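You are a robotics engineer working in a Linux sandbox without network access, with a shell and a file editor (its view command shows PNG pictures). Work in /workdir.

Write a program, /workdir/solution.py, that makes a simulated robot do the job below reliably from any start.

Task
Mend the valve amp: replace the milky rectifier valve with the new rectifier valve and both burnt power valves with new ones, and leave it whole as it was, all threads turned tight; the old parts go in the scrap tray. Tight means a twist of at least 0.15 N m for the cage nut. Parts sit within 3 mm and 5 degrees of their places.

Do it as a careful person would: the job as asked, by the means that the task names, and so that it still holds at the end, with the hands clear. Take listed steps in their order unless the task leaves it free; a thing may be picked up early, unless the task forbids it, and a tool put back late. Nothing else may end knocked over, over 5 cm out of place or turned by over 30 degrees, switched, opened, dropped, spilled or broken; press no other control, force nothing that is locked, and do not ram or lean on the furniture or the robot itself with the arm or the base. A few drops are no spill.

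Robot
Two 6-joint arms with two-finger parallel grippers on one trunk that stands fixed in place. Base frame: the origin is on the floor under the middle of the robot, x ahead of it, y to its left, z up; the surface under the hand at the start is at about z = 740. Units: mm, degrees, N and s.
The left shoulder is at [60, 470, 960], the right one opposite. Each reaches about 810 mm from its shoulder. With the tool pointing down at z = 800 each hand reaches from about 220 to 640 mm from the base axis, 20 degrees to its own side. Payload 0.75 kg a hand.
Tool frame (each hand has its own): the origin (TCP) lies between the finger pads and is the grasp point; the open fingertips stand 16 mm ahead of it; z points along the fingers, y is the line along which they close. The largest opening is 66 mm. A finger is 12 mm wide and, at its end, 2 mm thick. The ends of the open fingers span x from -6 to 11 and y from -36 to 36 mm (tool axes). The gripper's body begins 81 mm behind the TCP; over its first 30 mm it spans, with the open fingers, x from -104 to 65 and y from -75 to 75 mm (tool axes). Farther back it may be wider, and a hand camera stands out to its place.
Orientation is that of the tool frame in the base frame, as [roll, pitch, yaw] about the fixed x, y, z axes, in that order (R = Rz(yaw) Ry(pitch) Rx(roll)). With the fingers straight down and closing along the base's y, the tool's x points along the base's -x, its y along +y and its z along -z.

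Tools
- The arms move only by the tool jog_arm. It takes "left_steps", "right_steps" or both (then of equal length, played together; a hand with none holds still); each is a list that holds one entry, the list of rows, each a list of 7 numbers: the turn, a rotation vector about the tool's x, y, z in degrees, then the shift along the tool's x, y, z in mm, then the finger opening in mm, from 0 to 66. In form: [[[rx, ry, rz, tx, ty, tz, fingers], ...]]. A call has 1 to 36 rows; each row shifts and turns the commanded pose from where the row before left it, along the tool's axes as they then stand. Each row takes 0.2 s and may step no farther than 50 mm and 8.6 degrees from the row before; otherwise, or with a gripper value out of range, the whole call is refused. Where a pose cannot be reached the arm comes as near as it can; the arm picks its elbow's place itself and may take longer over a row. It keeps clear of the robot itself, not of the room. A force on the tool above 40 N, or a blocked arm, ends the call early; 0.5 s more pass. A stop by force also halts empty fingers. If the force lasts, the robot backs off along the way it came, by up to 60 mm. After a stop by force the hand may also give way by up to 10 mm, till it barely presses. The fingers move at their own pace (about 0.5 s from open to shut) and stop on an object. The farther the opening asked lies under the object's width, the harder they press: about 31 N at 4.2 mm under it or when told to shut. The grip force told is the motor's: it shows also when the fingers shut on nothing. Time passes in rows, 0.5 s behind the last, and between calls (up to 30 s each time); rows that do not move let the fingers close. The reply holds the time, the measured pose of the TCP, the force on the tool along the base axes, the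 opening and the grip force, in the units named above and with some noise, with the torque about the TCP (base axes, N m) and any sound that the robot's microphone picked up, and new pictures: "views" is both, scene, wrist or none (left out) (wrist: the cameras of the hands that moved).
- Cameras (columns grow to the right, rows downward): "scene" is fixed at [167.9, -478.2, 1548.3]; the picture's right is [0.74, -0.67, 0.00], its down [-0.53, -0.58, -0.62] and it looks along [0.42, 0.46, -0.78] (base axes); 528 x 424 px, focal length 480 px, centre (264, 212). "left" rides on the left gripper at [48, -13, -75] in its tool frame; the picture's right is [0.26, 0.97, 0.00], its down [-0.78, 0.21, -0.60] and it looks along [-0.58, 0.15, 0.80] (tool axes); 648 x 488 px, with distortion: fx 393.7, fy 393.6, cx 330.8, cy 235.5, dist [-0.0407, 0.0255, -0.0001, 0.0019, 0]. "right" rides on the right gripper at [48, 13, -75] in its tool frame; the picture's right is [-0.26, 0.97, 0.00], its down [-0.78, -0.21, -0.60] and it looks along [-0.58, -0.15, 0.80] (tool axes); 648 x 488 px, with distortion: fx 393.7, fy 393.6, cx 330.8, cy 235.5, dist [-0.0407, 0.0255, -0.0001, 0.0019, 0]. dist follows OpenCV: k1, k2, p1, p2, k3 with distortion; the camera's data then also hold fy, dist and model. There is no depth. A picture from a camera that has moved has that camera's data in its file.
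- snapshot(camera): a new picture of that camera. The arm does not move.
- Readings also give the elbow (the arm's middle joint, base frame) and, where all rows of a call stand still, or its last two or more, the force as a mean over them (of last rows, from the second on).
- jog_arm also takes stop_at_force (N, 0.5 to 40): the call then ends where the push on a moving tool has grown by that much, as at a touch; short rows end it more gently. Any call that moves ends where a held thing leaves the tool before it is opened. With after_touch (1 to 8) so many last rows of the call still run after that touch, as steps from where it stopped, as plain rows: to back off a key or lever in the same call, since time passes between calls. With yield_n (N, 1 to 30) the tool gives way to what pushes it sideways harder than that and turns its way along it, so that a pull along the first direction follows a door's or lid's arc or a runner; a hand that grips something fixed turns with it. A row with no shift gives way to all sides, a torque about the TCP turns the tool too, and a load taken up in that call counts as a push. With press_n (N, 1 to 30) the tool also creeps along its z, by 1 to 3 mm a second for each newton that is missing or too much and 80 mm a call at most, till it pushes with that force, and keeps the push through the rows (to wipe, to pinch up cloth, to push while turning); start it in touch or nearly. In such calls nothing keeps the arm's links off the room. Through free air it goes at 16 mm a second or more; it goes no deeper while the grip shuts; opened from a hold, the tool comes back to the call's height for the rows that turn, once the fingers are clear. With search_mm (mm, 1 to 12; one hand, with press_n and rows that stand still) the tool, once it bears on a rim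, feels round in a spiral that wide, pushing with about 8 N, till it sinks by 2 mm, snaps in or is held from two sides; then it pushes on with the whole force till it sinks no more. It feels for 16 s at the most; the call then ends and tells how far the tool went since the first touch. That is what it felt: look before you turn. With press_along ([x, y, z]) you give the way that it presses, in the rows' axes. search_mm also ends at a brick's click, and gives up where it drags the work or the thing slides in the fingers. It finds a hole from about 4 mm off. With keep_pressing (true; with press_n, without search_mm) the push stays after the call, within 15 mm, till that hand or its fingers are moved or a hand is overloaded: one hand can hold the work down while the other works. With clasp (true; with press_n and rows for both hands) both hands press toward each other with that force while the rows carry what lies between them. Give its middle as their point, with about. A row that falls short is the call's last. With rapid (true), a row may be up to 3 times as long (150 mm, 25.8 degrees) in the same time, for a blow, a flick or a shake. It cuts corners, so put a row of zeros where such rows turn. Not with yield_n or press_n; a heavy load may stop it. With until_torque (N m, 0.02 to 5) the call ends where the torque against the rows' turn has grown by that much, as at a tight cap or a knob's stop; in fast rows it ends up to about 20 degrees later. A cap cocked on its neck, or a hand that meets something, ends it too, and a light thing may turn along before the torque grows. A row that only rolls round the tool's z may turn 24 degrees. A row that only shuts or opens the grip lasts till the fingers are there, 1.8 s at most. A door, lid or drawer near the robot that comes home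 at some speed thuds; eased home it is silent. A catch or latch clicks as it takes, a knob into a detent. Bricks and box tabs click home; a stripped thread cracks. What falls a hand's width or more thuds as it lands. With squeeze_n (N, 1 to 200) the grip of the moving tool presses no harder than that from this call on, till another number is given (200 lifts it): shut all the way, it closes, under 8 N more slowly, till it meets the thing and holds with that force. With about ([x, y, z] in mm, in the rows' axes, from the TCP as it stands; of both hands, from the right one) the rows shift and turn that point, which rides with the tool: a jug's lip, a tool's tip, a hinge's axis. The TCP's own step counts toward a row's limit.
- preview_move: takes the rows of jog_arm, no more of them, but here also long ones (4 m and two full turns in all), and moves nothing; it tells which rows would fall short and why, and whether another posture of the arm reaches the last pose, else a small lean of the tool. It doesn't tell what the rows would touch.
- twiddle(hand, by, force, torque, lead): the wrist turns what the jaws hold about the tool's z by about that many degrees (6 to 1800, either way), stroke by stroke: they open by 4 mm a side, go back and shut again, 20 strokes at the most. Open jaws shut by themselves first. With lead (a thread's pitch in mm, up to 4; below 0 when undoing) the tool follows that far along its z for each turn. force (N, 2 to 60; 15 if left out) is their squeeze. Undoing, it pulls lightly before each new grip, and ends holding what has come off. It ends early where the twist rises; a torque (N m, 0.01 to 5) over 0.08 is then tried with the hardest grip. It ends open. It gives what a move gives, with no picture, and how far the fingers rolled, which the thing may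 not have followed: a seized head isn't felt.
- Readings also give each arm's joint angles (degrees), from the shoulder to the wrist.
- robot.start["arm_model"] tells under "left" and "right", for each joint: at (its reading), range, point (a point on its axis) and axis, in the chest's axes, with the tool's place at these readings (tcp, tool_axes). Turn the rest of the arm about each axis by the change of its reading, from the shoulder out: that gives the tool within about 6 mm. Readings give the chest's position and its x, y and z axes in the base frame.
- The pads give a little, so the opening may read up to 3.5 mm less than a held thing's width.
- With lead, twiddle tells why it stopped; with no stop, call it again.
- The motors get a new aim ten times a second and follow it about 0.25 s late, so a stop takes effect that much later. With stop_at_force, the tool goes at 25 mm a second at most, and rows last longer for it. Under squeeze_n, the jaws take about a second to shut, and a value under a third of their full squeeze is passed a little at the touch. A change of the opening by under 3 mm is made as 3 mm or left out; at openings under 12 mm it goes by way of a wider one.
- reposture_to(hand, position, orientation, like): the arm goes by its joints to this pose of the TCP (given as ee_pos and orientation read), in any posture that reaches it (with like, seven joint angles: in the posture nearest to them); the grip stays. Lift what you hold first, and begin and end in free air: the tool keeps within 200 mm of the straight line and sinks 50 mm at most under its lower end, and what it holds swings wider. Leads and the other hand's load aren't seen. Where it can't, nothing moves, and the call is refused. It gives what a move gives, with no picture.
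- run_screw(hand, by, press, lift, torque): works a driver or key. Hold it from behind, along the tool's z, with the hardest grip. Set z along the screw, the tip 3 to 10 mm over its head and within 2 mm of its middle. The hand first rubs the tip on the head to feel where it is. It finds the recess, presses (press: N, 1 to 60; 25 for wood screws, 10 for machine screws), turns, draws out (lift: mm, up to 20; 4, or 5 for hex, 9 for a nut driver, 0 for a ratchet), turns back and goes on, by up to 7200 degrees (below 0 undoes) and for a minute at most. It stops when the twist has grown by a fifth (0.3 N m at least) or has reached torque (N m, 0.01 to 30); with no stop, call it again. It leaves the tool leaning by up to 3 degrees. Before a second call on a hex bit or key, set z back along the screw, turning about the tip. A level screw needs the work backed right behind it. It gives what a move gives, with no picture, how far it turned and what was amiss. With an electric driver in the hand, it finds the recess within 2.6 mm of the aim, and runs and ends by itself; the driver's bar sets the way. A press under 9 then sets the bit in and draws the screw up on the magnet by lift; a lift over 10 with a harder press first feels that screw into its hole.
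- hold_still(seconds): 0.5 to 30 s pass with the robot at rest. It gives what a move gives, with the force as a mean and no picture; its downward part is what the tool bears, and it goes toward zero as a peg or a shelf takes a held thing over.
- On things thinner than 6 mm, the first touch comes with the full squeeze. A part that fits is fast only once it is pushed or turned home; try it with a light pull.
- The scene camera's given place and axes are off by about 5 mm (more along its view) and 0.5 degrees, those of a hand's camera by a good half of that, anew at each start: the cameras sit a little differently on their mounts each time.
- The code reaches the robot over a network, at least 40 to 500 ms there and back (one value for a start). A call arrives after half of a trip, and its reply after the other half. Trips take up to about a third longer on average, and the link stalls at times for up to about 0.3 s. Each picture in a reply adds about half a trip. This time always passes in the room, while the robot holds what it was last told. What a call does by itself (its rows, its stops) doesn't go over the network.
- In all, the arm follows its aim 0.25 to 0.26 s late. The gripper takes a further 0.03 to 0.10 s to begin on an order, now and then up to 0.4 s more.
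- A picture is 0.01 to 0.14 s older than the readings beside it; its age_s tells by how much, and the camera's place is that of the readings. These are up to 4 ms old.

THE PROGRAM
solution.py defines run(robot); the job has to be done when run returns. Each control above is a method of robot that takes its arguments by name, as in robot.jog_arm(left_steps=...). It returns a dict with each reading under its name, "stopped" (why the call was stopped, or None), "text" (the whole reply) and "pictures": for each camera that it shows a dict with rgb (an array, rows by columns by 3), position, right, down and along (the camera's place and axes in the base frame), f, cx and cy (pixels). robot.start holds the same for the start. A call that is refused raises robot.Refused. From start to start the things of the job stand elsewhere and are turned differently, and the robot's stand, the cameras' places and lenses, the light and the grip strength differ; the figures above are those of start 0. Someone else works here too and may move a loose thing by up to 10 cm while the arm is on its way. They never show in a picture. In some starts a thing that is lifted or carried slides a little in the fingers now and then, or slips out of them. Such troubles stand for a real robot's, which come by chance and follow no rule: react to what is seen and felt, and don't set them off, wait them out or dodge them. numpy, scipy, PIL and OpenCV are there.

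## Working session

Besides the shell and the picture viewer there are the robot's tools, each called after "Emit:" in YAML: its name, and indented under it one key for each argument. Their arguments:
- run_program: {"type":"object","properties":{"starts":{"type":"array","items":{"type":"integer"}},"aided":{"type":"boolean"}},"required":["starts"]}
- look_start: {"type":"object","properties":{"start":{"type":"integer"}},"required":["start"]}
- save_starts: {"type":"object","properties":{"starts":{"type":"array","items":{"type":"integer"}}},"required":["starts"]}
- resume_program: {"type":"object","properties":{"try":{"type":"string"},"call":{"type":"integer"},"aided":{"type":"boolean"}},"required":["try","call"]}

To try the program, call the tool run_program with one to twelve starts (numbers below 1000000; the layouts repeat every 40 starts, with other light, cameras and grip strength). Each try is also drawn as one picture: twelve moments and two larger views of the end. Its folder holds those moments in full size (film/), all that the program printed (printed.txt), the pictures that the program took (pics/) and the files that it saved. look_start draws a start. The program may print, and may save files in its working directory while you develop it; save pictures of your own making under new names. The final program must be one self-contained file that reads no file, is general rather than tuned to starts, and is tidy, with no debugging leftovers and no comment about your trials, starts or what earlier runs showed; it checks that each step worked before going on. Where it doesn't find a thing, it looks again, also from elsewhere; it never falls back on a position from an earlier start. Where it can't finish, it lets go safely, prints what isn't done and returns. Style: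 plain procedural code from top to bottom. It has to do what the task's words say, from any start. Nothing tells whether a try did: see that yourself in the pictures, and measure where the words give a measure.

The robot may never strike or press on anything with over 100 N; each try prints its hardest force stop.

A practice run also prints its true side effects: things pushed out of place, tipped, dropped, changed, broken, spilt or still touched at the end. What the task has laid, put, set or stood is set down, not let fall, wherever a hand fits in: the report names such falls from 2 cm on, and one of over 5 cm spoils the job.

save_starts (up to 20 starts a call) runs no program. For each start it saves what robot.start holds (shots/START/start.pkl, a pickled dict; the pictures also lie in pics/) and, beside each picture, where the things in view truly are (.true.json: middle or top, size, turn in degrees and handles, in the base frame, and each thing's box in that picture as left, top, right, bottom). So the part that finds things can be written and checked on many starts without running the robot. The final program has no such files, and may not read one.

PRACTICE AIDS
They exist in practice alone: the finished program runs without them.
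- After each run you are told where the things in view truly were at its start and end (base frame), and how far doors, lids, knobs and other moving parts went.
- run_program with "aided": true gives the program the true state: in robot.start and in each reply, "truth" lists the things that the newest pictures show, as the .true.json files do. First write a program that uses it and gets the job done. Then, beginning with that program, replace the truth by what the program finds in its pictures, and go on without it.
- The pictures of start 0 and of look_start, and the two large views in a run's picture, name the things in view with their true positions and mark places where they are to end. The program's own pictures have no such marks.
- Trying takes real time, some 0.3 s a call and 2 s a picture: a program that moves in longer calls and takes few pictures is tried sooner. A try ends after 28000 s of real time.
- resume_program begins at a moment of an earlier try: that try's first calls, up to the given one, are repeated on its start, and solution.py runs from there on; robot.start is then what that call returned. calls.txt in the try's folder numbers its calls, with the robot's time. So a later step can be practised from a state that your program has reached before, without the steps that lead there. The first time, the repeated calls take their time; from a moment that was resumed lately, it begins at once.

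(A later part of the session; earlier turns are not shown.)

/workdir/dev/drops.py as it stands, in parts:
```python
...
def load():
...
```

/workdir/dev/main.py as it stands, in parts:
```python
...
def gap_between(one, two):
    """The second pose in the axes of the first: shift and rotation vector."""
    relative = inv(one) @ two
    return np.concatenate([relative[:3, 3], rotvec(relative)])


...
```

```bash
cd /workdir && cat src/f_job.py src/g_run.py
```

```text
# ---------------------------------------------------------------- handling things

SPOTS = [(x, y) for x in (-130, -180, -230) for y in range(-180, 181, 60)]        # on the table before the amp


def grip_at(height, way, tilt, back=0.0, roll=0.0):
    """A hand's pose, in a thing's axes, that has the pads on its upright axis or so far back from it."""
    return hand_pose(0, 0, height, way, tilt) @ turn(z=roll) @ inv(place(*PADS) @ place(z=back))


def width_at(thing, grip):
    return thing["widths"][np.abs(grip[:3, 1]).argmax()]


def opening_for(thing, grip):
    return min(width_at(thing, grip) + (10 if thing["parent"] is None and doubt_about(thing) is FALLEN else 16), 66)


def choose_grip(cell, arms, thing, pose, grips, goals, ample, enough=1.0):
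    """Of these grips on a thing at this pose, the first that leaves the joints and the hand ample room, here and at
    its goals, or else the roomiest. A loose round thing may be spun for that. Gives (arm, spin, grip) or None."""
    def room(arm, spin, grip):
        hand = pose @ turn(z=spin) @ grip
        if hand[2, 2] > -0.5 or abs(hand[2, 1]) > 0.5:
            return 0
        poses = [hand @ place(z=-70), hand @ place(z=-35), hand, up(hand, 35), *[goal @ grip for goal in goals]]
        least, but = ease(arm, *poses), [thing, other_arm(cell, arm)["hand"]]
        for gap, checked in ((opening_for(thing, grip), poses), (66, poses[:1])):
            least = min(least, 2 * clearance(cell, arm, checked, gap, but).min()) if least > enough else least
        return least

    spins = sorted(range(-165, 181, 15), key=abs) if thing["round"] and thing["parent"] is not thing["seat"]["parent"] else [0]
    best = None
    for choice in [(arm, spin, grip) for arm in arms for grip in grips for spin in spins]:
        if enough < ample and (found := room(*choice)) > enough:
            best, enough = choice, found
    return best


def way_to_grip(cell, thing):
    """One of a thing's usual grips with its own arm, or else any grip with any arm. Gives (arm, spin, grip) or None."""
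    arms = thing["arm"], other_arm(cell, thing["arm"])
    return (choose_grip(cell, arms[:1], thing, world_pose(thing), thing["grips"], thing["goals"], 13)
            or choose_grip(cell, arms, thing, world_pose(thing), thing["other_grips"], (), 4))


def approach(cell, arm, thing, grip):
    """Brings the open fingers around a thing, by sight, as long as the grip still suits what is seen."""
    park(cell, other_arm(cell, arm))
    travel(cell, arm, world_pose(thing) @ grip @ place(z=-70))
    for back, pace, within in (35, 20, 3), (0, 10, 1.6):
        sight(cell, arm, thing)
        goal = world_pose(thing) @ grip @ place(z=-back)
        if back == 0 or clearance(cell, arm, [goal], but=[thing])[0] < 5:
            set_grip(arm, opening_for(thing, grip))
        if clearance(cell, arm, [goal], but=[thing])[0] < -1.5 or norm(gap_between(where(arm), goal)[3:]) > 15:
            raise Trouble(f"the {thing['name']} needs another grip")
        move(arm, goal, pace=pace, within=within)


def lift(arm, thing, grip, height, most):
    """Shuts the fingers on a thing and draws it up. Tells whether it rose by this height under `most` newtons."""
    set_grip(arm, 0)
    if abs(arm["gap"] + 1.6 - width_at(thing, grip)) > 4:
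        raise Trouble(f"the fingers missed the {thing['name']}")
    in_hand = inv(where(arm)) @ world_pose(thing)
    in_hand[1, 3] -= carry(in_hand @ grip, PADS)[1]
    if not pull(arm, height, most):
        return False
    thing.update(pose=in_hand, parent=arm["hand"], held=True)
    arm["load"] = thing
    arm["lag_doubt"][:, 0, 0] += 0.1
    move(arm, up(where(arm), 34 - height), pace=10)
    return True


def pick(cell, thing):
    """Has a hand lift a thing, by one of its usual grips or else in any way. Gives that hand."""
    for arm in cell["left"], cell["right"]:
        if arm["load"] is thing:
            return arm
    choice = way_to_grip(cell, thing)
    if choice is None:
        lose(cell, thing)
        raise Trouble(f"the {thing['name']} can't be reached")
    arm, spin, grip = choice
    thing["pose"] = thing["pose"] @ turn(z=spin)
    thing["well_held"] = arm is thing["arm"] and (among(grip, thing["grips"]) or among(thing, cell["old"]))
    approach(cell, arm, thing, grip)
    if not lift(arm, thing, grip, 14, thing["pull"]):
        raise Trouble(f"the {thing['name']} is held fast")
    return arm


def take(cell, thing):
    """Takes a thing up by a grip that serves for its job; if it lies badly for that, it is first moved and turned."""
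    for _ in range(4):
        arm = pick(cell, thing)
        if thing["well_held"]:
            return
        put_down(cell, arm)
    raise Trouble(f"the {thing['name']} can't be turned the right way")


def let_go(arm, parent, slack):
    """Opens the fingers by so much; the load stays on its new parent."""
    if arm["load"] is not None:
        attach(arm["load"], parent)
    arm["load"] = None
    arm["lag_doubt"][:, 0, 0] += 0.1
    set_grip(arm, min(arm["gap"] + slack, 66))


def release(arm, parent=None):
    """Lets go and backs away."""
    let_go(arm, parent, 16)
    ends = [up(where(arm) @ place(z=-back), rise) for back, rise in ((45, 25), (0, 50), (45, 0), (0, 0))]
    move(arm, max(ends, key=lambda end: ease(arm, end) > 0), pace=12)
    set_grip(arm, 66)


def put_down(cell, arm):
    """Sets the load on a free spot of the table: the right way up, and within reach of its best grips, if the hand can."""
    thing = arm["load"]

    def on_table(hand):
        return up(hand, TABLE - carry(hand @ thing["pose"], corners_of(thing))[:, 2].min())

    def awry(tilt):
        hand = on_table(hand_pose(0, 0, 0, 0, tilt))
        if min(carry(hand, shape["points"])[:, 2].min() for shape in arm["hand"]["parts"][:4]) < TABLE + 7:
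            return np.inf
        return min(abs(lean(hand @ thing["pose"]) - abs(rest)) + 15 * rank for rank, rest in enumerate(thing["tilts"]))

    def goal(spot, way):
        return on_table(cell["amp"]["pose"] @ hand_pose(*spot, 0, way, tilt))

    def best_place():
        for grips, goals in (thing["grips"], thing["goals"]), (thing["other_grips"][:2], ()), (thing["other_grips"][2:18], ()):
            for each in free:
                if choose_grip(cell, [thing["arm"]], thing, goal(*each) @ thing["pose"], grips, goals, 4.1, 4):
                    return each
        return free[0]

    look(cell, [arm], [(thing, IN_HAND)])
    tilt = min(range(-80, 81), key=awry)
    spots = sorted(SPOTS, key=lambda spot: norm(np.subtract(spot, thing["spot"])))
    free = [(spot, way) for spot in spots for way in sorted(range(-150, 181, 30), key=lambda way: abs(way - 90))
            if ease(arm, goal(spot, way), up(goal(spot, way), 60)) > 6
            and clearance(cell, arm, [up(goal(spot, way), 13)])[0] > 11]
    if not free:
        raise Trouble(f"there is no room for the {thing['name']}")
    spot, way = best_place()
    travel(cell, arm, up(goal(spot, way), 40))
    look(cell, [arm], [(thing, IN_HAND)])
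    move(arm, up(goal(spot, way), 12), within=4)
    lower(arm, goal(spot, way))
    release(arm)
    settle(cell, thing)
    sight(cell, arm, thing)
    settle(cell, thing)


def mate(cell, arms, home, depth):
    """Lines the first arm's load up over its home on the amp, by sight, and feels it onto what guides it there.
    `depth` is how far above its home it first touches. Gives the hand's pose that has it home."""
    arm, thing = arms[0], arms[0]["load"]

    def goal(height, x=0.0, y=0.0):
        return place(x, y, height) @ cell["amp"]["pose"] @ home @ inv(thing["pose"])

    def foot():
        return thing["pose"][:3, 3]

    move(arm, goal(depth + 14), pace=10, within=3, point=foot())
    seen = look(cell, arms, [(thing, IN_HAND)])
    for x, y in ((0, 0), (0, -1.2), (-1.2, 0), (0, 1.2), (1.2, 0)):
        for _ in range(4):
            move(arm, goal(depth + 5, x, y), pace=10, within=1, point=foot())
            if look(cell, arms, [(thing, IN_HAND)]):
                seen = True
                if norm(miss_of(arm, goal(depth + 5, x, y), foot())[:2]) < 1.2:
                    break
        if not seen:
            raise Trouble(f"the {thing['name']} can't be seen in the fingers")
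        ring = [(x + 1.5 * np.cos(angle), y + 1.5 * np.sin(angle)) for angle in np.radians(range(0, 541, 30))]
        for wiggle in [], [], ring:
            push(arm, [goal(depth - 2, *spot) for spot in ((x, y), *wiggle, (x, y))], -3, foot())
            if miss_of(arm, goal(depth), foot())[2] < -2.5:
                return goal(0)
    raise Trouble(f"the {thing['name']} didn't go on")


def check_home(cell, arms, thing, home, spread):
    """Looks whether a thing that was let go sits at its home on the amp."""
    thing["pose"] = home.copy()
    seen = look(cell, arms, [(thing, spread)])
    x, y, z = (thing["pose"] - home)[:3, 3]
    if not (seen and np.hypot(x, y) < 3 and -4 < z < 2 and lean(thing["pose"]) < 3.5):
        lose(cell, thing)
        raise Trouble(f"the {thing['name']} isn't down in its place")


# ---------------------------------------------------------------- the steps of the job

NUT_GRIP = hand_pose(0, 0, 13.5, 90, 15) @ place(-2, 0, -10)
HALF_STROKE = np.array([0, 0, 0, 0, 0, 30])
NUT_HOME, CAGE_HOME = place(0, STUD, DECK + 3), place(z=DECK)
THREAD = 6.0                      # how high the nut rises on the stud before it comes free, at 1 mm a turn


def loose_thing(name, arm, pose, parts, parent=None, round=False, tilts=(0,), yaws=range(-90, 90, 8), **more):
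    """A thing that an arm looks after. It rests at these yaws and tilts, the right one first; with a parent, it is in its seat.
    One that is handled also has: its widths along its axes, its usual grips, the goals that those must reach,
    other grips, the pull that it may take, and the spot where it is best put down."""
    seat = None if parent is None else body(pose, parent=parent)
    return body(pose, parts, parent, name=name, arm=arm, seat=seat, round=round, tilts=tilts, yaws=yaws, **more)


def valve_thing(name, arm, pose, parent, kind, grips, goals=()):
    height, width = kind["height"], kind["glass"] + kind["base"]
    others = [grip_at(at, 0, side * tilt, back) for back in (0, 4) for at in (height - 32, height - 18, 22)
              for tilt in (90, 70, 110, 50, 130, 35, 145) for side in (1, -1)]
    return loose_thing(name, arm, pose, valve_shape(kind, name == "new valve"), parent, True, (93, -93, 0), kind=kind,
                       widths=(width, width), grips=[grip_at(height - 26, *grip) for grip in grips],
                       goals=goals, other_grips=others, pull=32, spot=(-130, 0))


def nut_grips(askew):
    """Grips for a nut in any stance, across its rim or else on its faces, and so many degrees askew."""
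    tilts = [side * tilt for tilt in (48, 138, 25, 65, 115, 160, 0, 90, 180) for side in (1, -1)]
    return ([grip_at(12 if abs(tilt) <= 90 else 8, 0, tilt, 2.5, askew) for tilt in tilts]
            + [grip_at(9, 0, 90, back, roll + askew) for back in (0, 4) for roll in (90, -90)])


def list_things(cell, amp):
    """Notes the things of the job; the tray and the holder are as yet only guessed, to the amp's left and right."""
    left, right = cell["left"], cell["right"]
    tray = loose_thing("scrap tray", left, amp["pose"] @ place(0, 300), tray_shape(), yaws=range(-45, 45, 5))
    holder = loose_thing("valve holder", right, amp["pose"] @ place(-20, -250), holder_shape())
    across = [grip_at(114, way, tilt) for tilt in (0, 20, -20, 40, -40) for way in (90, -90)]
    along = [grip_at(111, way, side * tilt) for tilt in (50, 60, 70, 78) for side in (1, -1) for way in (0, 180)]
    cage = loose_thing("cage", right, CAGE_HOME, cage_shape(), amp, False, (0, 90, -90), widths=(15, 60),
                       grips=[grip_at(114, 90, tilt) for tilt in (40, 44, 48)],
                       goals=[amp["pose"] @ up(CAGE_HOME, height) for height in (0, 115)],
                       other_grips=across + along, pull=15, spot=(-230, 0))
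    nut = loose_thing("nut", right, NUT_HOME, nut_shape(), amp, True, (0, 90, -90, 180, 56, -56), range(-90, 90, 15),
                      widths=(24, 24, 18), grips=[NUT_GRIP], goals=(),
                      other_grips=nut_grips(0) + nut_grips(22) + nut_grips(-22), pull=15, spot=(-130, -60))
    old, new = [], []
    for y, x, kind in zip(SOCKETS, SLOTS, KINDS):
        home = place(0, y, SEATED)
        way = bearing(left, carry(amp["pose"], home[:3, 3])) - heading(amp["pose"])
        old.append(valve_thing("old valve", left, home @ turn(z=way), amp, kind, [(0, tilt) for tilt in range(42, 55, 2)]))
        new.append(valve_thing("new valve", right, place(x, 0, 4), holder, kind,
                               [(way, tilt) for way in (66, 24, 45) for tilt in (30, 24, 36, 18, 12, 48, 54)],
                               [amp["pose"] @ up(home, height) for height in (0, 60)]))
    cell.update(amp=amp, tray=tray, holder=holder, cage=cage, nut=nut, old=old, new=new)
    cell["things"] += [amp, tray, holder, cage, nut, *old, *new]


def survey(cell):
    """Finds the amp with both hands, then the scrap tray and the holder of new valves."""
    arms = cell["right"], cell["left"]
    if "amp" not in cell:
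        hands, (one, two) = zip(*[find_amp(cell, arm) for arm in arms])
        amp = body(shifted(one, gap_between(one, two) / 2), amp_shape(), name="amp")
        for arm, hand in zip(arms, hands):
            set_joints(arm, camera_pose(arm["picture"]) @ inv(arm["told_mount"]))
            arm["hand"]["pose"] = amp["pose"] @ hand
            learn_warp(arm)
            pause(arm)
        list_things(cell, amp)
    find(cell, cell["tray"])
    find(cell, cell["holder"])


def twirl(arm, nut, way, rounds, torque):
    """Turns the nut by rounds of three strokes of the wrist, an eighth of a turn each; way 1 tightens.
    The hand ends open. Tells whether the nut resisted with this torque."""
    pose = world_pose(nut["parent"]) @ place(0, STUD, nut["pose"][2, 3]) @ NUT_GRIP
    move(arm, pose, within=1.5)
    aim, half = aim_for(arm, joints_for(arm, pose)), HALF_STROKE * way
    regrip = [(aim - half, 33), (aim - half, 33), (aim - half, 0)]
    stroke = [(aim + half, 0), (aim + half, 0), (aim + half, 33)]
    for _ in range(rounds):
        play(arm, regrip, rest=0)
        if abs(arm["gap"] + 1.6 - nut["widths"][0]) > 5:
            raise Trouble("the fingers missed the nut")
        if play(arm, (stroke + regrip) * 2 + stroke, rest=0, until_torque=torque):
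            set_grip(arm, 33)
            return True
        nut["pose"][2, 3] = np.clip(nut["pose"][2, 3] - way * 3 / 8, NUT_HOME[2, 3], NUT_HOME[2, 3] + THREAD)
    play(arm, [(aim, 33)])
    return False


def lift_nut(arm, nut):
    """Tries to lift the nut right after an undoing half stroke, since a fresh grip can turn it back into its thread."""
    aim = aim_for(arm, arm["joints"])
    play(arm, [(aim + HALF_STROKE, 33), (aim + HALF_STROKE, 33), (aim + HALF_STROKE, 0), (aim, 0)])
    if lift(arm, nut, NUT_GRIP, 5, 9):
        return True
    set_grip(arm, 33)
    return False


def take_nut_off(cell):
    right, nut = cell["right"], cell["nut"]
    if nut["parent"] is cell["amp"]:
        approach(cell, right, nut, NUT_GRIP)
        for count in range(12):
            twirl(right, nut, -1, 3, 1.5)
            if count >= 5 and lift_nut(right, nut):
                break
        else:
            raise Trouble("the nut doesn't come off")
    set_nut_aside(cell, DECK + 1.5)


def set_nut_aside(cell, level):
    """Moves the nut to the table if it is in a hand, or has fallen onto something above this level."""
    nut = cell["nut"]
    if nut["held"] or carry(world_pose(nut), corners_of(nut))[:, 2].min() > TABLE + level:
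        put_down(cell, pick(cell, nut))


def take_cage_off(cell):
    amp, cage = cell["amp"], cell["cage"]
    arm = pick(cell, cage)
    for height in (45, 110):
        over = amp["pose"] @ up(CAGE_HOME, height)
        x, y, z = (over - world_pose(cage))[:3, 3]
        if np.hypot(x, y) < 20 and z > 0:
            move(arm, over @ inv(cage["pose"]), pace=10, within=4)
    put_down(cell, arm)


def scrap_valve(cell, number):
    left, tray, valve = cell["left"], cell["tray"], cell["old"][number]

    def in_tray():
        return np.abs(carry(inv(tray["pose"]) @ world_pose(valve), middle_of(valve))).max() < 65

    def lay():
        tilt = min(range(-40, 41), key=lambda tilt: abs(lean(hand_pose(0, 0, 0, 0, tilt) @ valve["pose"]) - 93))
        pose = hand_pose(0, 0, 0, 180 if tilt < 0 else 0, tilt)
        middle, base = carry(pose @ valve["pose"], [middle_of(valve), (0, 0, 12)])
        return tray["pose"] @ place(-middle[0], 38 * (1 - number) - middle[1], 4 + valve["kind"]["base"] - base[2]) @ pose

    if not valve["held"] and in_tray() and way_to_grip(cell, valve) is None:
        return
    take(cell, valve)
    travel(cell, left, up(lay(), 70))
    if not look(cell, [left], [(tray, ON_TABLE), (valve, IN_HAND)]):
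        lose(cell, tray)
        raise Trouble("the scrap tray isn't where it was")
    move(left, up(lay(), 40), up(lay(), 14), pace=15, within=3)
    lower(left, lay())
    let_go(left, None, 9)
    move(left, up(where(left), 60), pace=15)
    set_grip(left, 66)
    move(left, up(where(left), 50))
    if not look(cell, [left], [(valve, (8, 8, 4, 8, 8, 0)), (tray, ON_TABLE)]):
        find(cell, valve)
    if not in_tray():
        raise Trouble("an old valve isn't in the scrap tray")


def fit_valve(cell, number):
    left, right, amp, valve = cell["left"], cell["right"], cell["amp"], cell["new"][number]
    home = place(0, SOCKETS[number], SEATED)
    take(cell, valve)
    travel(cell, right, amp["pose"] @ up(home, 40) @ inv(valve["pose"]))
    travel(cell, left, facing(left, carry(amp["pose"] @ home, (0, 0, 25)), -50, 15, 280))
    goal = mate(cell, [right, left], home, 12)
    right["heard"] = ""
    for force in range(6, 43, 4):
        push(right, [goal], -force)
        if "snap" in right["heard"] or right["force"][2] > 30:
            break
    release(right, amp)
    check_home(cell, [right, left], valve, home, (1, 1, 3, 2, 2, 0))


def put_cage_on(cell):
    left, right, amp, cage = cell["left"], cell["right"], cell["amp"], cell["cage"]
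    take(cell, cage)
    travel(cell, right, amp["pose"] @ up(CAGE_HOME, 112) @ inv(cage["pose"]))
    travel(cell, left, facing(left, carry(amp["pose"], (0, 50, 110)), -35, 15, 330))
    for height in (105, 60):
        look(cell, [right, left], [(cage, IN_HAND)])
        move(right, amp["pose"] @ up(CAGE_HOME, height) @ inv(cage["pose"]), pace=10, within=2.5)
    lower(right, mate(cell, [right, left], CAGE_HOME, 14))
    release(right, amp)
    check_home(cell, [right, left], cage, CAGE_HOME, (2, 2, 3, 2, 2, 1))


def put_nut_on(cell):
    right, amp, nut = cell["right"], cell["amp"], cell["nut"]
    take(cell, nut)
    travel(cell, right, amp["pose"] @ up(NUT_HOME, 40) @ inv(nut["pose"]))
    push(right, [up(mate(cell, [right], NUT_HOME, 12.5), THREAD - 1)], -3)
    release(right, amp)
    check_home(cell, [right], nut, up(NUT_HOME, THREAD), (1.5, 1.5, 2, 1, 1, 0))


def tighten_nut(cell):
    """Runs the nut down till it is seen to be down and resists more twist than the job asks for, three times over."""
    right, nut = cell["right"], cell["nut"]
    if nut["parent"] is not cell["amp"]:
        put_nut_on(cell)
    approach(cell, right, nut, NUT_GRIP)
    for _ in range(10):
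        firm = all(twirl(right, nut, 1, rounds, 0.2) for rounds in (3, 1, 1))
        nut["pose"] = place(0, STUD, nut["pose"][2, 3])
        look(cell, [right], [(nut, (0, 0, 1.5, 0, 0, 0))])
        if firm and nut["pose"][2, 3] < NUT_HOME[2, 3] + THREAD / 2:
            return release(right)
    raise Trouble("the nut doesn't come tight")


STEPS = [("find the amp, the scrap tray and the new valves", survey),
         ("take the cage nut off", take_nut_off),
         ("take the cage off", take_cage_off),
         ("clear the amp's top", set_nut_aside, 8),
         ("scrap the milky rectifier valve", scrap_valve, 0),
         ("scrap the first burnt power valve", scrap_valve, 1),
         ("scrap the second burnt power valve", scrap_valve, 2),
         ("fit the new rectifier valve", fit_valve, 0),
         ("fit the first new power valve", fit_valve, 1),
         ("fit the second new power valve", fit_valve, 2),
         ("put the cage back", put_cage_on),
         ("put the cage nut back", put_nut_on),
         ("turn the cage nut tight", tighten_nut)]


# ---------------------------------------------------------------- the job as a whole

def recover(cell):
    """After trouble: frees the hands from the work, and finds what is lost."""
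    for arm in cell["left"], cell["right"]:
        pause(arm)
        if arm["joints"][2] < LIMITS[0, 2] + 2:
            draw_in(arm)
        load = arm["load"]
        if load is not None and arm["gap"] > 5:
            pull(arm, 20, 12)
        elif arm["gap"] < 60 or where(arm)[2, 3] < TABLE + 220:
            if load is not None:
                lose(cell, load)
            release(arm)
    if cell["lost"] is not None:
        find(cell, cell["lost"])


def attempt(robot, cell, step, *arguments):
    """Does a step, beginning it anew after trouble. Tells whether it worked."""
    for count in range(7):
        try:
            if count:
                recover(cell)
            step(cell, *arguments)
            return True
        except (Trouble, robot.Refused) as trouble:
            print(f"Trouble: {trouble}.")
    return False


def withdraw(cell, arm):
    """Sets down what a hand still holds, and takes the hand away from the work."""
    cell["lost"] = None
    if arm["load"] is not None:
        put_down(cell, arm)
    park(cell, arm)


def run(robot):
    left, right = new_arm(robot, "left"), new_arm(robot, "right")
    cell = dict(left=left, right=right, lost=None, things=[left["hand"], right["hand"], body(np.eye(4), stand_shape())])
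    for number, (_, *step) in enumerate(STEPS):
        if not attempt(robot, cell, *step):
            print("Not done:", "; ".join(text for text, *_ in STEPS[number:]) + ".")
            break
    else:
        print("The amp is mended.")
    for arm in sorted((left, right), key=lambda arm: arm["load"] is not None):
        attempt(robot, cell, withdraw, arm)
```

```bash
cd /workdir && cat dev/hook.py; echo ------; cat dev/sol_drop.py; echo ------; cat dev/sol_full.py; echo -----; cat dev/sol_survey.py; echo ----; cat dev/replay_amp3.py; echo ----; cat dev/seektest.py; echo; cat /tmp/two.sh; cat build.sh
```

```text
"""dev harness: logs calls, saves overlays of all fits, checkpoints"""
import sys, pickle, time, os, glob, cv2, numpy as np
import main as m, viz
np.set_printoptions(precision=1,suppress=True,linewidth=220)
S=dict(calls=0,looks=0,robot=None,t=0,views=None,obs=[],base=0)
_tr=open('trace.txt','a')
def tr(*a): print(f"[{S['calls']} {S['t']:.0f}s]",*a,file=_tr,flush=True)
def say(*a): print(f"[{S['calls']}]",*a); tr(*a)
class Robot:
    def __init__(s,r): s._r=r; s.start=r.start; s.Refused=r.Refused; S['robot']=s
    def __reduce__(s): return (get_robot,())
    def __getattr__(s,n):
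        f=getattr(s._r,n)
        def call(**k):
            r=f(**k); S['calls']+=1; S['t']=r.get('t',S['t']); S['reply']=r
            if r.get('truth'): S['truth']=r['truth']
            if n!='snapshot':
                h=k.get('hand') or ('left' if 'left_steps' in k else 'right')
                rows=k.get(h+'_steps',[[]])[0]
                extra={a:b for a,b in r.items() if not a.startswith(('left_','right_','chest','left joints','right joints')) and a not in('stopped','text','t','pictures','truth')}
                tr(S.get('why') if n=='jog_arm' else n,h[0],len(rows),{a:b for a,b in k.items() if 'steps' not in a and a not in ('views','hand')} or '',np.array(r[h+'_ee_pos']),'F',np.array(r.get(h+'_mean force',r[h+'_wrist_force'])),'Tz',r[h+'_wrist_torque'][2],'gap',r[h+'_finger_gap'],r['stopped'] or '',extra or '')
            return r
        return call
def get_robot(): return S['robot']
_refine=m.refine
def refine(views,*a,**k):
    S['views']=views; return _refine(views,*a,**k)
m.refine=refine
def name_of(cell,t):
    for k,v in cell.items():
        if v is t and k!='lost': return k
        if isinstance(v,list) and k!='things':
            for i,w in enumerate(v):
                if w is t: return f'{k}{i}'
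    return '?'
def save_views(tag):
    key=(S['calls'],tuple(np.round(m.world_pose(t)[:3,3],2).tobytes() for t in S['views'][0][2]))
    if key==S.get('saved'): return
    S['saved']=key
    for i,v in enumerate(S['views']):
        cv2.imwrite(f"fit_{S['calls']:03d}_{i}.jpg",viz.draw(v,text=f"{S['calls']} {tag}"),[1,92])
_fix=m.fix
def fix(*a,**k):
    if sys._getframe(1).f_code.co_name=='find_amp': save_views('find_amp')
    if S.get('pending'): save_views(S['pending']); S['pending']=None
    return _fix(*a,**k)
m.fix=fix
_look=m.look
def look(cell,arms,loose=(),*a,**k):
    t=time.time(); before=[m.where(x) for x in arms]; lb=[x['pose'] for x,_ in loose]
    caller=sys._getframe(1).f_code.co_name
    S['pending']=caller; S['raw']=''
    ok=_look(cell,arms,loose,*a,**k)
    tr('LOOK',caller,'ok' if ok else 'FAILED',f"amp {cell['amp']['match']:.2f}/{cell['amp']['seen']}",*[f"{x['name'][0]}{m.gap_between(b,m.where(x))}" for x,b in zip(arms,before)],
       *[f"{name_of(cell,x)} {x['match']:.2f}/{x['seen']} d{m.gap_between(b,x['pose'])}" for (x,_),b in zip(loose,lb)],f'{time.time()-t:.1f}s')
    S['pending']=None
    if caller=='tighten_nut': truth('cage nut')
    if not ok: print(f"[{S['calls']}] look failed in",caller)
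    S['obs'].append(dict(call=S['calls'],caller=caller,ok=ok,amp=cell['amp']['pose'],seen=cell['amp']['seen']*cell['amp']['match'],
        arms={x['name']:dict(joints=x['joints'],pose=m.where(x),gap=x['gap'],mount=x['camera']['pose'],doubt=x['hand']['doubt'].copy()) for x in arms},
        hands={n:(m.where(cell[n]),cell[n]['gap']) for n in('left','right')},
        things={name_of(cell,x):m.world_pose(x) for x in S['views'][0][2]}))
    pickle.dump(S['obs'],open('obs.pkl','wb'))
    return ok
m.look=look
def checkpoint(cell,name):
    for a in 'left','right': cell[a].pop('picture',None)
    pickle.dump(({k:v for k,v in cell.items() if k!='stop'},S['calls']),open(f'ck_{name}.pkl','wb')); tr('checkpoint',name)
def restore(run,name):
    old,S['calls']=pickle.load(open(f'/workdir/runs/{run}/ck_{name}.pkl','rb'))
    L,R=old['left'],old['right']
    cell=dict(left=L,right=R,lost=None,things=[L['hand'],R['hand'],m.body(np.eye(4),m.stand_shape())])
    amp=old['amp']; amp['parts']=m.amp_shape(); m.list_things(cell,amp)
    for a in L,R: a['hand']['parts']=m.hand_shape(a['gap'])
    pairs=[(old[k],cell[k]) for k in('tray','holder','cage','nut')]+list(zip(old['new'],cell['new']))+[p for p in zip(old['old'],cell['old']) if 'seat' in p[0]]
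    conv=lambda t: next((n for o,n in pairs if o is t),t)
    for o,n in pairs: n.update(pose=o['pose'],parent=conv(o['parent']),held=o['held'],well_held=o.get('well_held',True))
    for a in L,R: a['load']=conv(a['load'])
    cell['lost']=conv(old.get('lost'))
    return cell
def go_on(robot,cell,first,last=99,recover=False):
    if recover:
        try: m.recover(cell)
        except m.Trouble as e: say('Trouble in first recover',e)
    for text,*step in m.STEPS[first:last]:
        if not m.attempt(robot,cell,*step): say('Not done',text); return False
    return True
def rel(cell,pose): return m.gap_between(cell['amp']['pose'],pose)
def snap(robot,cam): return robot.snapshot(camera=cam)
def truth(*words):
    for t in S.get('truth',[]):
        if any(w in t['name'] for w in words): tr('  truth',t['name'],t.get('centre',t.get('top')),t.get('yaw'),t.get('tilt'))

_play=m.play
S['plays']=[]
def play(arm,steps,*a,**k):
    S['why']=stack()
    res=_play(arm,steps,*a,**k)
    S['plays'].append(dict(call=S['calls'],name=arm['name'],aim=m.backward(arm,arm['aim']),steps=steps[-3:],joints=arm['joints'],force=arm['force'],lag=arm['lag'].copy(),warp=arm['warp'].copy(),caller=S['why']))
    pickle.dump(S['plays'],open('plays.pkl','wb'))
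    return res
def stack():
    f=sys._getframe(2); n=[]
    while f and f.f_code.co_filename.endswith('main.py'): n.append(f.f_code.co_name); f=f.f_back
    return '<'.join([x for x in n if x!='follow'][:2])
m.play=play

_cal=m.calibrate_camera
def calibrate_camera(arm):
    ok=_cal(arm); tr('CAL',arm['name'],ok,m.gap_between(arm['told_mount'],arm['camera']['pose']),[round(v[2][0]['match'],2) for v in S['views']]); return ok
m.calibrate_camera=calibrate_camera
_home=m.check_home
def check_home(cell,arms,thing,home,spread):
    _home(cell,arms,thing,home,spread); tr('HOME',name_of(cell,thing),m.gap_between(home,thing['pose']))
m.check_home=check_home
def told(t):
    P=m.world_pose(t); return f"{m.carry(P,m.middle_of(t))} {m.heading(P):.0f}/{m.lean(P):.0f}"
_hunt=m.hunt
def hunt(views,thing,*a,**k):
    t=time.time(); _hunt(views,thing,*a,**k)
    tr('HUNT',thing.get('name'),told(thing),f"{thing['match']:.2f}/{thing['seen']} {len(views)} views {time.time()-t:.0f}s")
    if 'name' in thing:
        for i,v in enumerate(views): cv2.imwrite(f"hunt_{S['calls']:03d}_{i}.jpg",viz.draw(v,text=f"{S['calls']} hunt"),[1,92])
m.hunt=hunt
_settle=m.settle
def settle(cell,thing):
    b=told(thing); _settle(cell,thing); tr('SETTLE',name_of(cell,thing),b,'->',told(thing),'seated'*(thing['parent'] is not None))
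    if thing['name'][:5] not in('scrap','valve'): truth({'nut':'cage nut','cage':'valve cage','new valve':'new','old valve':'burnt' if thing.get('kind') is m.POWER else 'milky'}[thing['name']])
m.settle=settle
_ap=m.approach
def approach(cell,arm,t,g):
    tr('APPROACH',arm['name'],name_of(cell,t),f"grip {m.heading(g):.0f}/{180-m.lean(g):.0f}",told(t)); return _ap(cell,arm,t,g)
m.approach=approach

_twirl=m.twirl
def twirl(arm,nut,*a):
    r=_twirl(arm,nut,*a); tr('TWIRL',a,r,f"z {nut['pose'][2,3]-57:.1f}"); return r
m.twirl=twirl

_attempt=m.attempt
def attempt(robot,cell,step,*a):
    ok=_attempt(robot,cell,step,*a)
    for k,s in enumerate(m.STEPS):
        if s[1] is step and tuple(s[2:])==a and ok: checkpoint(cell,f's{k}')
    return ok
m.attempt=attempt
_recover=m.recover
def recover(cell):
    S['trouble']=S.get('trouble',0)+1
    checkpoint(cell,f"t{S['calls']}")
    r=S['robot'].snapshot(camera='scene'); tr('RECOVER'); truth('valve','cage','tray')
    return _recover(cell)
m.recover=recover
m.print=say

# ---- injected drops: S['drop']=mm of carrying after which the fingers let the load fall
_play2=m.play
def play2(arm,steps,*a,**k):
    if S.get('drop') is not None and arm['load'] is not None:
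        p=m.forward(arm,m.backward(arm,arm['aim']))[:3,3]
        for i,(j,g) in enumerate(steps):
            q=m.forward(arm,j)[:3,3]; S['drop']-=np.linalg.norm(q-p); p=q
            if S['drop']<0:
                S['drop']=None; o=arm['gap']+7; n=len(steps)-1
                tr('INJECT DROP',arm['load']['name'],q)
                steps=steps[:i]+[(steps[i][0],o),(steps[min(i+1,n)][0],o)]+[(steps[min(i+1,n)][0],o)]*2+[(steps[min(i+1,n)][0],0)]*4
                break
    return _play2(arm,steps,*a,**k)
def stack():
    f=sys._getframe(3); n=[]
    while f and f.f_code.co_filename.endswith('main.py'): n.append(f.f_code.co_name); f=f.f_back
    return '<'.join([x for x in n if x!='follow'][:2])
m.play=play2
------
import sys; sys.path.insert(0,'/workdir/dev')
import hook, pickle, numpy as np
import main as m
PLAN={1:{1:15,4:30},2:{1:45,5:120},3:{1:120,6:250},4:{1:230,4:330},5:{2:30,5:40},6:{2:70,6:150},9:{2:130,4:200},10:{2:200,5:300},
      11:{2:330,7:100},12:{1:80,8:30,11:150},13:{2:100,10:250},14:{1:30,9:200,11:330}}
def run(robot):
    K=pickle.load(open('/workdir/dev/startkeys.pkl','rb')); here=np.r_[robot.start['right_ee_pos'],robot.start['left_ee_pos']]
    plan=PLAN[min(K,key=lambda k:np.linalg.norm(K[k]-here))]; print('plan',plan)
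    attempt=m.attempt
    def with_drop(robot,cell,step,*a):
        k=[k for k,s in enumerate(m.STEPS) if s[1] is step and tuple(s[2:])==a]
        hook.S['drop']=plan.get(k[0]) if k else None
        return attempt(robot,cell,step,*a)
    m.attempt=with_drop
    m.run(hook.Robot(robot))
------
import sys; sys.path.insert(0,'/workdir/dev')
import hook
import main as m
def run(robot):
    m.run(hook.Robot(robot))
-----
import sys; sys.path.insert(0,'/workdir/dev')
import hook
import main as m
def run(robot):
    print({k:robot.start[k] for k in('left_ee_pos','right_ee_pos','left_orientation','right_orientation')})
    robot=hook.Robot(robot)
    _note=m.note
    def note(arm,r):
        if 'out of reach' in r.get('text',''): hook.tr('TEXT',r['text'][:900])
        _note(arm,r)
    m.note=note
    m.STEPS[:]=m.STEPS[:1]
    m.run(robot)
----
import sys; sys.path.insert(0,'/workdir/dev')
from replay_amp import *
def var(arm,picture):
    amp = body(np.eye(4), amp_shape())
    cage = body(place(z=DECK), cage_shape(), amp)
    views=[(picture, arm["camera"], [arm["hand"], amp, cage])]
    arm["hand"]["spread"] = np.array([12, 12, 12, 0.5, 0.5, 0.5])
    hunt(views, amp, [turn(z=yaw)@turn(y=t) for yaw in range(-30, 31, 5) for t in (-3,3)], (520, 0, TABLE), 170, 10)
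    return views,amp,cage
if __name__=='__main__':
    out={}
    for d,name,f in cases()[int(sys.argv[1])::int(sys.argv[2])]:
        arm,picture=setup(d,name,f); read=where(arm)
        views,amp,cage=var(arm,picture)
        out[os.path.basename(d),name]=dict(read=read,hand=inv(own_pose(amp))@where(arm),amp=own_pose(amp),m=(amp['match'],cage['match'],share_matched([amp,cage]),amp['seen']),doubt=arm['hand']['doubt'])
        pickle.dump(out,open(f'/tmp/amp3_{sys.argv[1]}.pkl','wb'))
----
import sys,time,pickle; sys.path.insert(0,'/workdir/dev')
import drops, viz, main as m; from main import *
def shape_of(n):
    if n[:3] in('old','new'): return valve_shape(KINDS[int(n[3])],n[:3]=='new')
    return getattr(m,n+'_shape')()
def mid(n): return (0,0,KINDS[int(n[3])]['height']/2) if n[:3] in('old','new') else (0,0,9 if n=='nut' else 60)
T=pickle.load(open('/workdir/dev/truefit3.pkl','rb'))
D=drops.load()
def scene(r):
    things=dict(r['things'])
    for o in D:
        if o['file'][:12]==r['file'][:12] and o['file']<r['file']: things[o['name']]=T[o['file']]
    for k in range(3):
        n=f'old{k}'
        if n not in things and n!=r['name']:
            c=[t for tl in r['truth'] for t in tl if drops.WORD[n] in t['name'] and abs(t['centre'][0]-537)<12 and abs(t['centre'][1]-230-38*(1-k))<14]
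            if c: things[n]=r['W']@place(*c[0]['centre'])@turn(z=c[0]['yaw']+90)@turn(y=93)@inv(place(*mid(n)))
    return [body(p,[dict(s,looks=(None,None)) for s in shape_of(k)],name=k) for k,p in things.items() if k not in('left','right','?')]
def test(r,count,sp):
    n=r['name']; known=scene(r)
    for v in r['views']: v['picture']=dict(v['picture'])
    cell=dict(left=dict(hand=None),right=dict(hand=None),things=[]); amp=body(r['amp'])
    cell['left']['side']=1; m.list_things(cell,amp)
    thing=cell[n] if n in cell else cell[n[:3]][int(n[3])]
    cell['holder']['pose']=r['things']['holder']
    thing.update(pose=upright(*r['at'][:2,3],TABLE,heading(r['at'])),parent=None); cell['things']=known+[thing]
    views=[(v['picture'],body(v['camera'],spread=(sp,sp,sp,0,0,0)),[thing,body(v['hand'],hand_shape(v['gap']))]+known) for v in r['views']][:count]
    if n[:3] in('old','new'):
        for p,c,t in views: mask(p,c,t[1:])
    t=time.time(); ok=seek(cell,views,thing,thing['pose'][:3,3]+(0,0,30),140,5)
    P=inv(r['W'])@own_pose(thing); e=carry(P,mid(n))-r['t']['centre']
    ang=np.degrees(np.arccos(np.clip(own_pose(thing)[:3,2]@T[r['file']][:3,2],-1,1)))
    d=norm(np.array(r['t']['centre'][:2])-carry(inv(r['W']),r['at'][:3,3])[:2])
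    return views,f"| d{d:.0f} err {norm(e):.0f}/{ang:.0f} {share_matched([thing]):.2f}/{thing['seen']} {time.time()-t:.0f}s "+('' if norm(e)<8 and ang<14 else 'BAD')+('' if ok else ' no')
if __name__=='__main__':
    for r in D[int(sys.argv[1])::int(sys.argv[2])]:
        if len(sys.argv)>3 and not any(w in r['file']+r['name'] for w in sys.argv[3:]): continue
        out=[]
        for count,sp in ((1,1.5),(3,1.5)):
            views,txt=test(r,count,sp); out.append(txt)
        print(r['file'],r['name'],r['t']['tilt'],*out,flush=True); key=r['file'].replace('/','_')[:-4]
        viz.sheet([viz.draw(v,text=key) for v in views],3,f'/tmp/fit_{key}.png')
        for v in r['views']: v['picture']=None

export OMP_NUM_THREADS=1 OPENBLAS_NUM_THREADS=1; f=$1; shift; (timeout 570 python3 $f 0 2 "$@" > /tmp/s0.txt 2>&1 &  timeout 570 python3 $f 1 2 "$@" > /tmp/s1.txt 2>&1; wait); cat /tmp/s0.txt /tmp/s1.txt | sort -k2,2
#!/bin/sh
cd /workdir; cat src/*.py > dev/main.py
```

```bash
cd /workdir && ./build.sh && ls /tmp/amp3_* 2>/dev/null; cp /tmp/amp3_0.pkl /tmp/amp3old_0.pkl; cp /tmp/amp3_1.pkl /tmp/amp3old_1.pkl; cat dev/replay_amp.py; sed -i 's/ok=seek(cell,views,thing,thing\[.pose.\]/ok=seek(cell,views,thing,thing["tilts"],thing["pose"]/' dev/seektest.py; grep -n "ok=seek" dev/seektest.py; cat dev/dry.py | head -80
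```

```text
/tmp/amp3_0.pkl
/tmp/amp3_1.pkl
"""replays the first amp hunt of recorded runs"""
import sys,glob,os,time,pickle; sys.path.insert(0,'/workdir/dev')
import main as m; from main import *
from data import load_pic
import viz
np.set_printoptions(precision=1,suppress=True,linewidth=200)
S0=pickle.load(open('/workdir/shots/0/start.pkl','rb'))
def cases():
    out=[]
    for d in sorted(glob.glob('/workdir/runs/0[45]*')):
        n=int(os.path.basename(d)[:3])
        if n not in (44,45,47,53,54): continue
        for name in 'left','right':
            f=sorted(glob.glob(f'{d}/pics/*_{name}.png'))
            if len(f)>4: out.append((d,name,f[:5]))
    return out
def setup(d,name,f):
    class R: pass
    r=R(); r.start=S0
    arm=new_arm(r,name)
    key=f'/tmp/cal_{os.path.basename(d)}_{name}.pkl'
    if os.path.exists(key): arm['camera']['pose']=pickle.load(open(key,'rb'))
    else:
        shots=[(load_pic(p),g) for p,g in zip(f[:4],(66,20,42,66))]
        camera = body(arm["told_mount"], spread=[3.5] * 3 + [0.4] * 3)
        fingers = [body(np.eye(4), hand_shape(gap, (-1, 0, -2))) for _, gap in shots]
        search([(picture, camera, [pair]) for (picture, _), pair in zip(shots, fingers)], 8)
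        arm["camera"]["pose"] = own_pose(camera); pickle.dump(arm['camera']['pose'],open(key,'wb'))
    picture=load_pic(f[4])
    arm['hand']['parts']=hand_shape(66)
    set_joints(arm, camera_pose(picture) @ inv(arm["told_mount"]))
    return arm,picture
def base(arm,picture):
    amp = body(np.eye(4), amp_shape())
    cage = body(place(z=DECK), cage_shape(), amp)
    arm["hand"]["spread"] = np.array([6, 6, 6, 3, 3, 1.0])
    stances = [turn(z=yaw) for yaw in range(-30, 31, 4)]
    views=[(picture, arm["camera"], [arm["hand"], amp, cage])]
    hunt(views, amp, stances, (520, 0, TABLE), 170, 10)
    return views,amp,cage
def tell(arm,amp,cage): return f"{amp['match']:.2f}/{amp['seen']} {cage['match']:.2f} both {share_matched([amp,cage]):.2f} {own_pose(amp)[:2,3]} {heading(own_pose(amp)):.0f} h{arm['hand']['step']}"
if __name__=='__main__':
    for d,name,f in cases()[int(sys.argv[1])::int(sys.argv[2])]:
        t=time.time()
        arm,picture=setup(d,name,f)
        views,amp,cage=base(arm,picture)
        print('x',os.path.basename(d),name[0],tell(arm,amp,cage),f'{time.time()-t:.0f}s',flush=True)
30:    t=time.time(); ok=seek(cell,views,thing,thing["tilts"],thing["pose"][:3,3]+(0,0,30),140,5)
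"""kinematic dry run of the job: ideal arms, looks always succeed"""
import sys,pickle,time,json,glob; sys.path.insert(0,'/workdir/dev')
import main as m; from main import *
np.set_printoptions(precision=0,suppress=True,linewidth=200)
def holder_of(s):
    for f in glob.glob(f'/workdir/shots/{s}/pics/*.true.json'):
        j=json.load(open(f)); j=j if isinstance(j,list) else j.get('things',j)
        for t in j:
            if t['name']=='valve holder': return upright(*t['centre'][:2],740,t['yaw']+90)
    return upright(545,-307,740,-6)
LOG=[]; CELL=[None]; CHECK=False; WIDTH={'left':0,'right':0}
def play(arm,steps,rest=2,**k):
    f=sys._getframe(1); n=[]
    while f and f.f_code.co_filename.endswith('main.py'): n.append(f.f_code.co_name); f=f.f_back
    poses=[true_pose(arm,j) for j,_ in steps]
    c=clearance(CELL[0],arm,poses).min() if CHECK else 0
    set_joints(arm,forward(arm,steps[-1][0])); arm['aim']=forward(arm,steps[-1][0]); arm['grip']=steps[-1][1]
    arm['gap']=max(steps[-1][1],WIDTH[arm['name']]); arm['hand']['parts']=hand_shape(arm['gap']); arm['force']=np.zeros(3); arm['heard']='snap'
    LOG.append(f"{arm['name'][0]} {'<'.join(x for x in n if x!='follow')} n={len(steps)} top={max(p[2,3] for p in poses):.0f} {where(arm)[:3,3]} q{arm['joints']} c={c:.0f}")
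def look(cell,arms,loose=(),*a,**k):
    for t in cell['things']: t['match'],t['seen']=1,100
    return True
def find(cell,t):
    t['pose']=HOLDER[0] if t is cell['holder'] else TRAY[0]
    park(cell,other_arm(cell,t['arm'])); assert peer(cell,t['arm'],t['pose'][:3,3],330)
_lift=m.lift
def lift(arm,t,g,*a): WIDTH[arm['name']]=width_at(t,g)-1.6; return _lift(arm,t,g,*a)
def pull(arm,h,most): move(arm,up(where(arm),h)); return True
def lower(arm,pose,most=15): move(arm,pose)
def find_amp(cell,arm):
    park(cell, other_arm(cell, arm))
    travel(cell, arm, facing(arm, (520, 0, TABLE + 40), -30 * arm["side"], 8, 450))
    C=forward(arm,arm['joints'])@arm['told_mount']; arm['picture']=dict(right=C[:3,0],down=C[:3,1],along=C[:3,2],position=C[:3,3]); arm['now']=None
    return inv(place(501,-50,740))@where(arm),place(501,-50,740)
def pause(arm):
    if arm['name']=='right': set_joints(arm,arm['aim'])
m.pause=pause
m.play=play; m.look=look; m.lift=lift; m.pull=pull; m.lower=lower; m.learn_lag=lambda *a:None; m.find_amp=find_amp; m.learn_warp=lambda a:None; m.find=find
m.push=lambda arm,poses,f,p=None: move(arm,up(poses[-1],-3))
m.twirl=lambda arm,nut,way,r,t: (move(arm,world_pose(nut)@NUT_GRIP),way>0)[1]
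_ap=m.approach; GR=[]
def approach(cell,arm,t,g):
    P=world_pose(t)@g
    GR.append(f"{arm['name'][0]}.{t['name'][:3]} {heading(g):.0f}/{180-lean(g):.0f}:{ease(arm,P,P@place(z=-70),*[x@g for x in t['goals'] if t.get('well_held')]):.0f}/{clearance(cell,arm,[P],opening_for(t,g),[t])[0]:.0f}"); return _ap(cell,arm,t,g)
m.approach=approach
_rel=m.release
def release(arm,parent=None):
    t=arm['load']
    if t is not None and parent is None: GR.append(f"down@{world_pose(t)[:2,3]}/{lean(world_pose(t)):.0f}")
    _rel(arm,parent)
m.release=release
HOLDER=[None]; TRAY=[place(537,230,740)]
def dry(start,rng=None,after=None,steps=None):
    class R: pass
    r=R(); r.start=pickle.load(open(f'/workdir/shots/{start}/start.pkl','rb'))
    arms=new_arm(r,'left'),new_arm(r,'right')
    cell=CELL[0]=dict(left=arms[0],right=arms[1],lost=None,things=[a['hand'] for a in arms]+[body(np.eye(4),stand_shape())]); LOG.clear(); GR.clear(); HOLDER[0]=holder_of(start)
    for a in arms:
        a['lag']*=0
        if rng is not None: a['warp'][:9]=rng.normal(size=9)*[1.5,.8,1,3.5,2,2.5,12,10,3]; set_joints(a,forward(a,a['joints']))
    for k,(text,step,*args) in enumerate(STEPS[:steps]):
        try:
            step(cell,*args)
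            if after: after(cell,k)
        except Trouble as t: return f'{text}: {t} | '+LOG[-1]
if __name__=='__main__':
    for s in range(int(sys.argv[1]),40,int(sys.argv[2])):
        t=time.time(); print(s,holder_of(s)[:2,3],round(heading(holder_of(s))),dry(s,np.random.default_rng(s),steps=12),*(GR if s<2 else GR[7:]),f'{time.time()-t:.0f}s',flush=True)
```

```bash
cd /workdir && time sh /tmp/two.sh dev/replay_amp3.py; python3 - <<'E'
import pickle,sys,numpy as np
sys.path.insert(0,'dev')
import main as m
o={};n={}
for i in 0,1:
    o.update(pickle.load(open(f'/tmp/amp3old_{i}.pkl','rb'))); n.update(pickle.load(open(f'/tmp/amp3_{i}.pkl','rb')))
print(len(o),len(n))
for k in n:
    if k in o:
        d=m.gap_between(o[k]['hand'],n[k]['hand'])
        if np.abs(d).max()>2 or n[k]['m'][2]<0.7: print(k,d.round(1),np.round(o[k]['m'],2),np.round(n[k]['m'],2))
print(np.mean([v['m'][2] for v in o.values()]),np.mean([v['m'][2] for v in n.values()]))
E
```

```text
99 99
0.881371678275517 0.8815049412647943
real	6m31.737s
user	12m40.133s
sys	0m5.535s
```

```bash
cd /workdir && time sh /tmp/two.sh dev/seektest.py | cut -c1-200
```

```text
036_start13/drop_8.pkl cage 3 | d5 err 1/0 0.85/185 6s  | d5 err 1/0 0.87/345 10s 
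036_start14/drop_8.pkl cage 0 | d46 err 2/0 0.96/176 6s  | d46 err 2/0 0.96/506 16s 
036_start15/drop_8.pkl cage 0 | d13 err 1/0 0.91/170 6s  | d13 err 1/0 0.94/491 17s 
036_start16/drop_8.pkl cage 90 | d156 err 20/179 0.51/141 6s BAD | d156 err 19/179 0.50/263 10s BAD
036_start17/drop_8.pkl cage 0 | d11 err 2/0 0.93/175 6s  | d11 err 2/0 0.96/515 16s 
036_start2/drop_8.pkl cage 0 | d40 err 1/0 0.94/172 6s  | d40 err 1/0 0.91/500 16s 
036_start3/drop_8.pkl cage 0 | d50 err 3/0 0.80/180 6s  | d50 err 4/0 0.88/506 16s 
036_start4/drop_8.pkl cage 90 | d231 err 320/18 0.37/114 6s BAD no | d231 err 264/156 0.40/201 10s BAD no
036_start14/drop_5.pkl new0 92 | d75 err 183/76 0.62/18 3s BAD | d75 err 183/76 0.62/18 2s BAD
036_start15/drop_5.pkl new0 93 | d43 err 7/3 0.49/62 3s  | d43 err 2/2 0.59/113 5s 
036_start16/drop_5.pkl new0 0 | d3 err 3/0 0.81/65 4s  | d3 err 2/0 0.79/110 5s 
036_start17/drop_5.pkl new0 0 | d5 err 2/1 0.70/61 4s  | d5 err 2/0 0.77/164 8s 
036_start4/drop_5.pkl new0 0 | d2 err 2/0 0.79/41 3s  | d2 err 5/0 0.83/149 8s 
036_start14/drop_6.pkl new1 94 | d57 err 7/5 0.43/34 4s  | d57 err 9/160 0.43/139 9s BAD
036_start15/drop_6.pkl new1 0 | d57 err 2/2 0.69/54 4s  | d57 err 2/1 0.74/141 9s 
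036_start16/drop_6.pkl new1 92 | d193 err 49/10 0.29/44 4s BAD no | d193 err 92/167 0.32/66 5s BAD no
036_start2/drop_6.pkl new1 94 | d55 err 7/172 0.47/49 4s BAD | d55 err 1/1 0.52/146 9s 
036_start3/drop_6.pkl new1 94 | d90 err 11/162 0.51/29 3s BAD | d90 err 18/171 0.40/150 9s BAD
036_start4/drop_6.pkl new1 0 | d5 err 3/1 0.75/47 4s  | d5 err 3/1 0.81/133 10s 
036_start13/drop_7.pkl new2 115 | d98 err 22/50 0.38/49 4s BAD no | d98 err 14/24 0.43/134 9s BAD
036_start14/drop_7.pkl new2 93 | d55 err 2/1 0.55/47 4s  | d55 err 2/2 0.56/135 9s 
036_start16/drop_7.pkl new2 97 | d38 err 5/4 0.61/40 4s  | d38 err 3/5 0.62/69 5s 
036_start17/drop_7.pkl new2 94 | d72 err 3/4 0.53/48 3s  | d72 err 3/3 0.45/91 5s 
036_start2/drop_7.pkl new2 93 | d46 err 10/163 0.36/47 4s BAD no | d46 err 21/75 0.36/130 10s BAD no
036_start3/drop_7.pkl new2 0 | d7 err 2/4 0.56/35 4s  | d7 err 4/2 0.79/129 9s 
036_start13/drop_0.pkl nut 180 | d44 err 93/125 0.38/21 3s BAD no | d44 err 2/2 0.78/73 7s 
036_start14/drop_0.pkl nut 0 | d1 err 3/178 0.58/49 3s BAD | d1 err 2/1 0.81/125 7s 
036_start15/drop_0.pkl nut 90 | d229 err 264/90 0.20/32 3s BAD no | d229 err 312/171 0.34/145 7s BAD no
036_start16/drop_0.pkl nut 180 | d35 err 97/90 0.22/29 3s BAD no | d35 err 2/2 0.84/71 7s 
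036_start17/drop_0.pkl nut 180 | d39 err 48/180 0.13/45 2s BAD no | d39 err 2/1 0.81/68 7s 
036_start2/drop_0.pkl nut 0 | d71 err 4/179 0.72/47 3s BAD | d71 err 2/4 0.82/125 7s 
036_start3/drop_0.pkl nut 0 | d4 err 6/3 0.77/46 3s  | d4 err 3/3 0.87/137 7s 
036_start4/drop_0.pkl nut 0 | d2 err 2/2 0.60/41 3s  | d2 err 2/2 0.78/124 7s 
036_start13/drop_2.pkl old0 92 | d71 err 4/0 0.70/32 2s  | d71 err 2/1 0.81/74 3s 
036_start14/drop_2.pkl old0 92 | d81 err 6/2 0.72/37 2s  | d81 err 4/2 0.75/66 3s 
036_start15/drop_2.pkl old0 92 | d106 err 80/151 0.60/39 2s BAD | d106 err 3/1 0.78/78 3s 
036_start16/drop_2.pkl old0 93 | d22 err 3/3 0.71/45 2s  | d22 err 3/2 0.85/133 6s 
036_start17/drop_2.pkl old0 92 | d75 err 1/1 0.86/44 2s  | d75 err 1/1 0.90/94 3s 
036_start2/drop_2.pkl old0 93 | d116 err 1/3 0.77/43 2s  | d116 err 2/2 0.86/78 3s 
036_start3/drop_2.pkl old0 93 | d31 err 2/3 0.75/43 2s  | d31 err 4/3 0.81/138 5s 
036_start4/drop_2.pkl old0 0 | d65 err 2/0 0.63/13 2s  | d65 err 1/0 0.79/33 4s 
036_start15/drop_3.pkl old1 93 | d54 err 1/3 0.79/41 2s  | d54 err 2/3 0.90/80 3s 
036_start16/drop_3.pkl old1 94 | d63 err 160/172 0.40/40 2s BAD | d63 err 158/170 0.39/80 3s BAD no
036_start3/drop_3.pkl old1 92 | d13 err 5/1 0.80/34 2s  | d13 err 5/1 0.80/34 1s 
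036_start4/drop_3.pkl old1 93 | d37 err 164/36 0.34/31 2s BAD no | d37 err 164/36 0.34/31 1s BAD no
036_start13/drop_4.pkl old2 93 | d48 err 9/162 0.50/39 2s BAD | d48 err 2/5 0.74/75 3s 
036_start14/drop_4.pkl old2 92 | d73 err 114/93 0.35/27 2s BAD no | d73 err 114/93 0.35/27 1s BAD no
036_start15/drop_4.pkl old2 92 | d41 err 2/177 0.76/36 2s BAD | d41 err 1/176 0.76/72 3s BAD
036_start16/drop_4.pkl old2 94 | d84 err 23/22 0.49/37 2s BAD | d84 err 12/3 0.49/67 3s BAD
036_start17/drop_4.pkl old2 93 | d83 err 212/156 0.40/39 2s BAD no | d83 err 1/2 0.72/68 3s 
036_start2/drop_4.pkl old2 93 | d50 err 59/94 0.50/18 2s BAD | d50 err 59/94 0.50/18 1s BAD
036_start3/drop_4.pkl old2 94 | d84 err 183/0 0.31/40 2s BAD no | d84 err 183/0 0.31/40 1s BAD no
real	4m38.489s
user	8m45.850s
sys	0m12.080s
```

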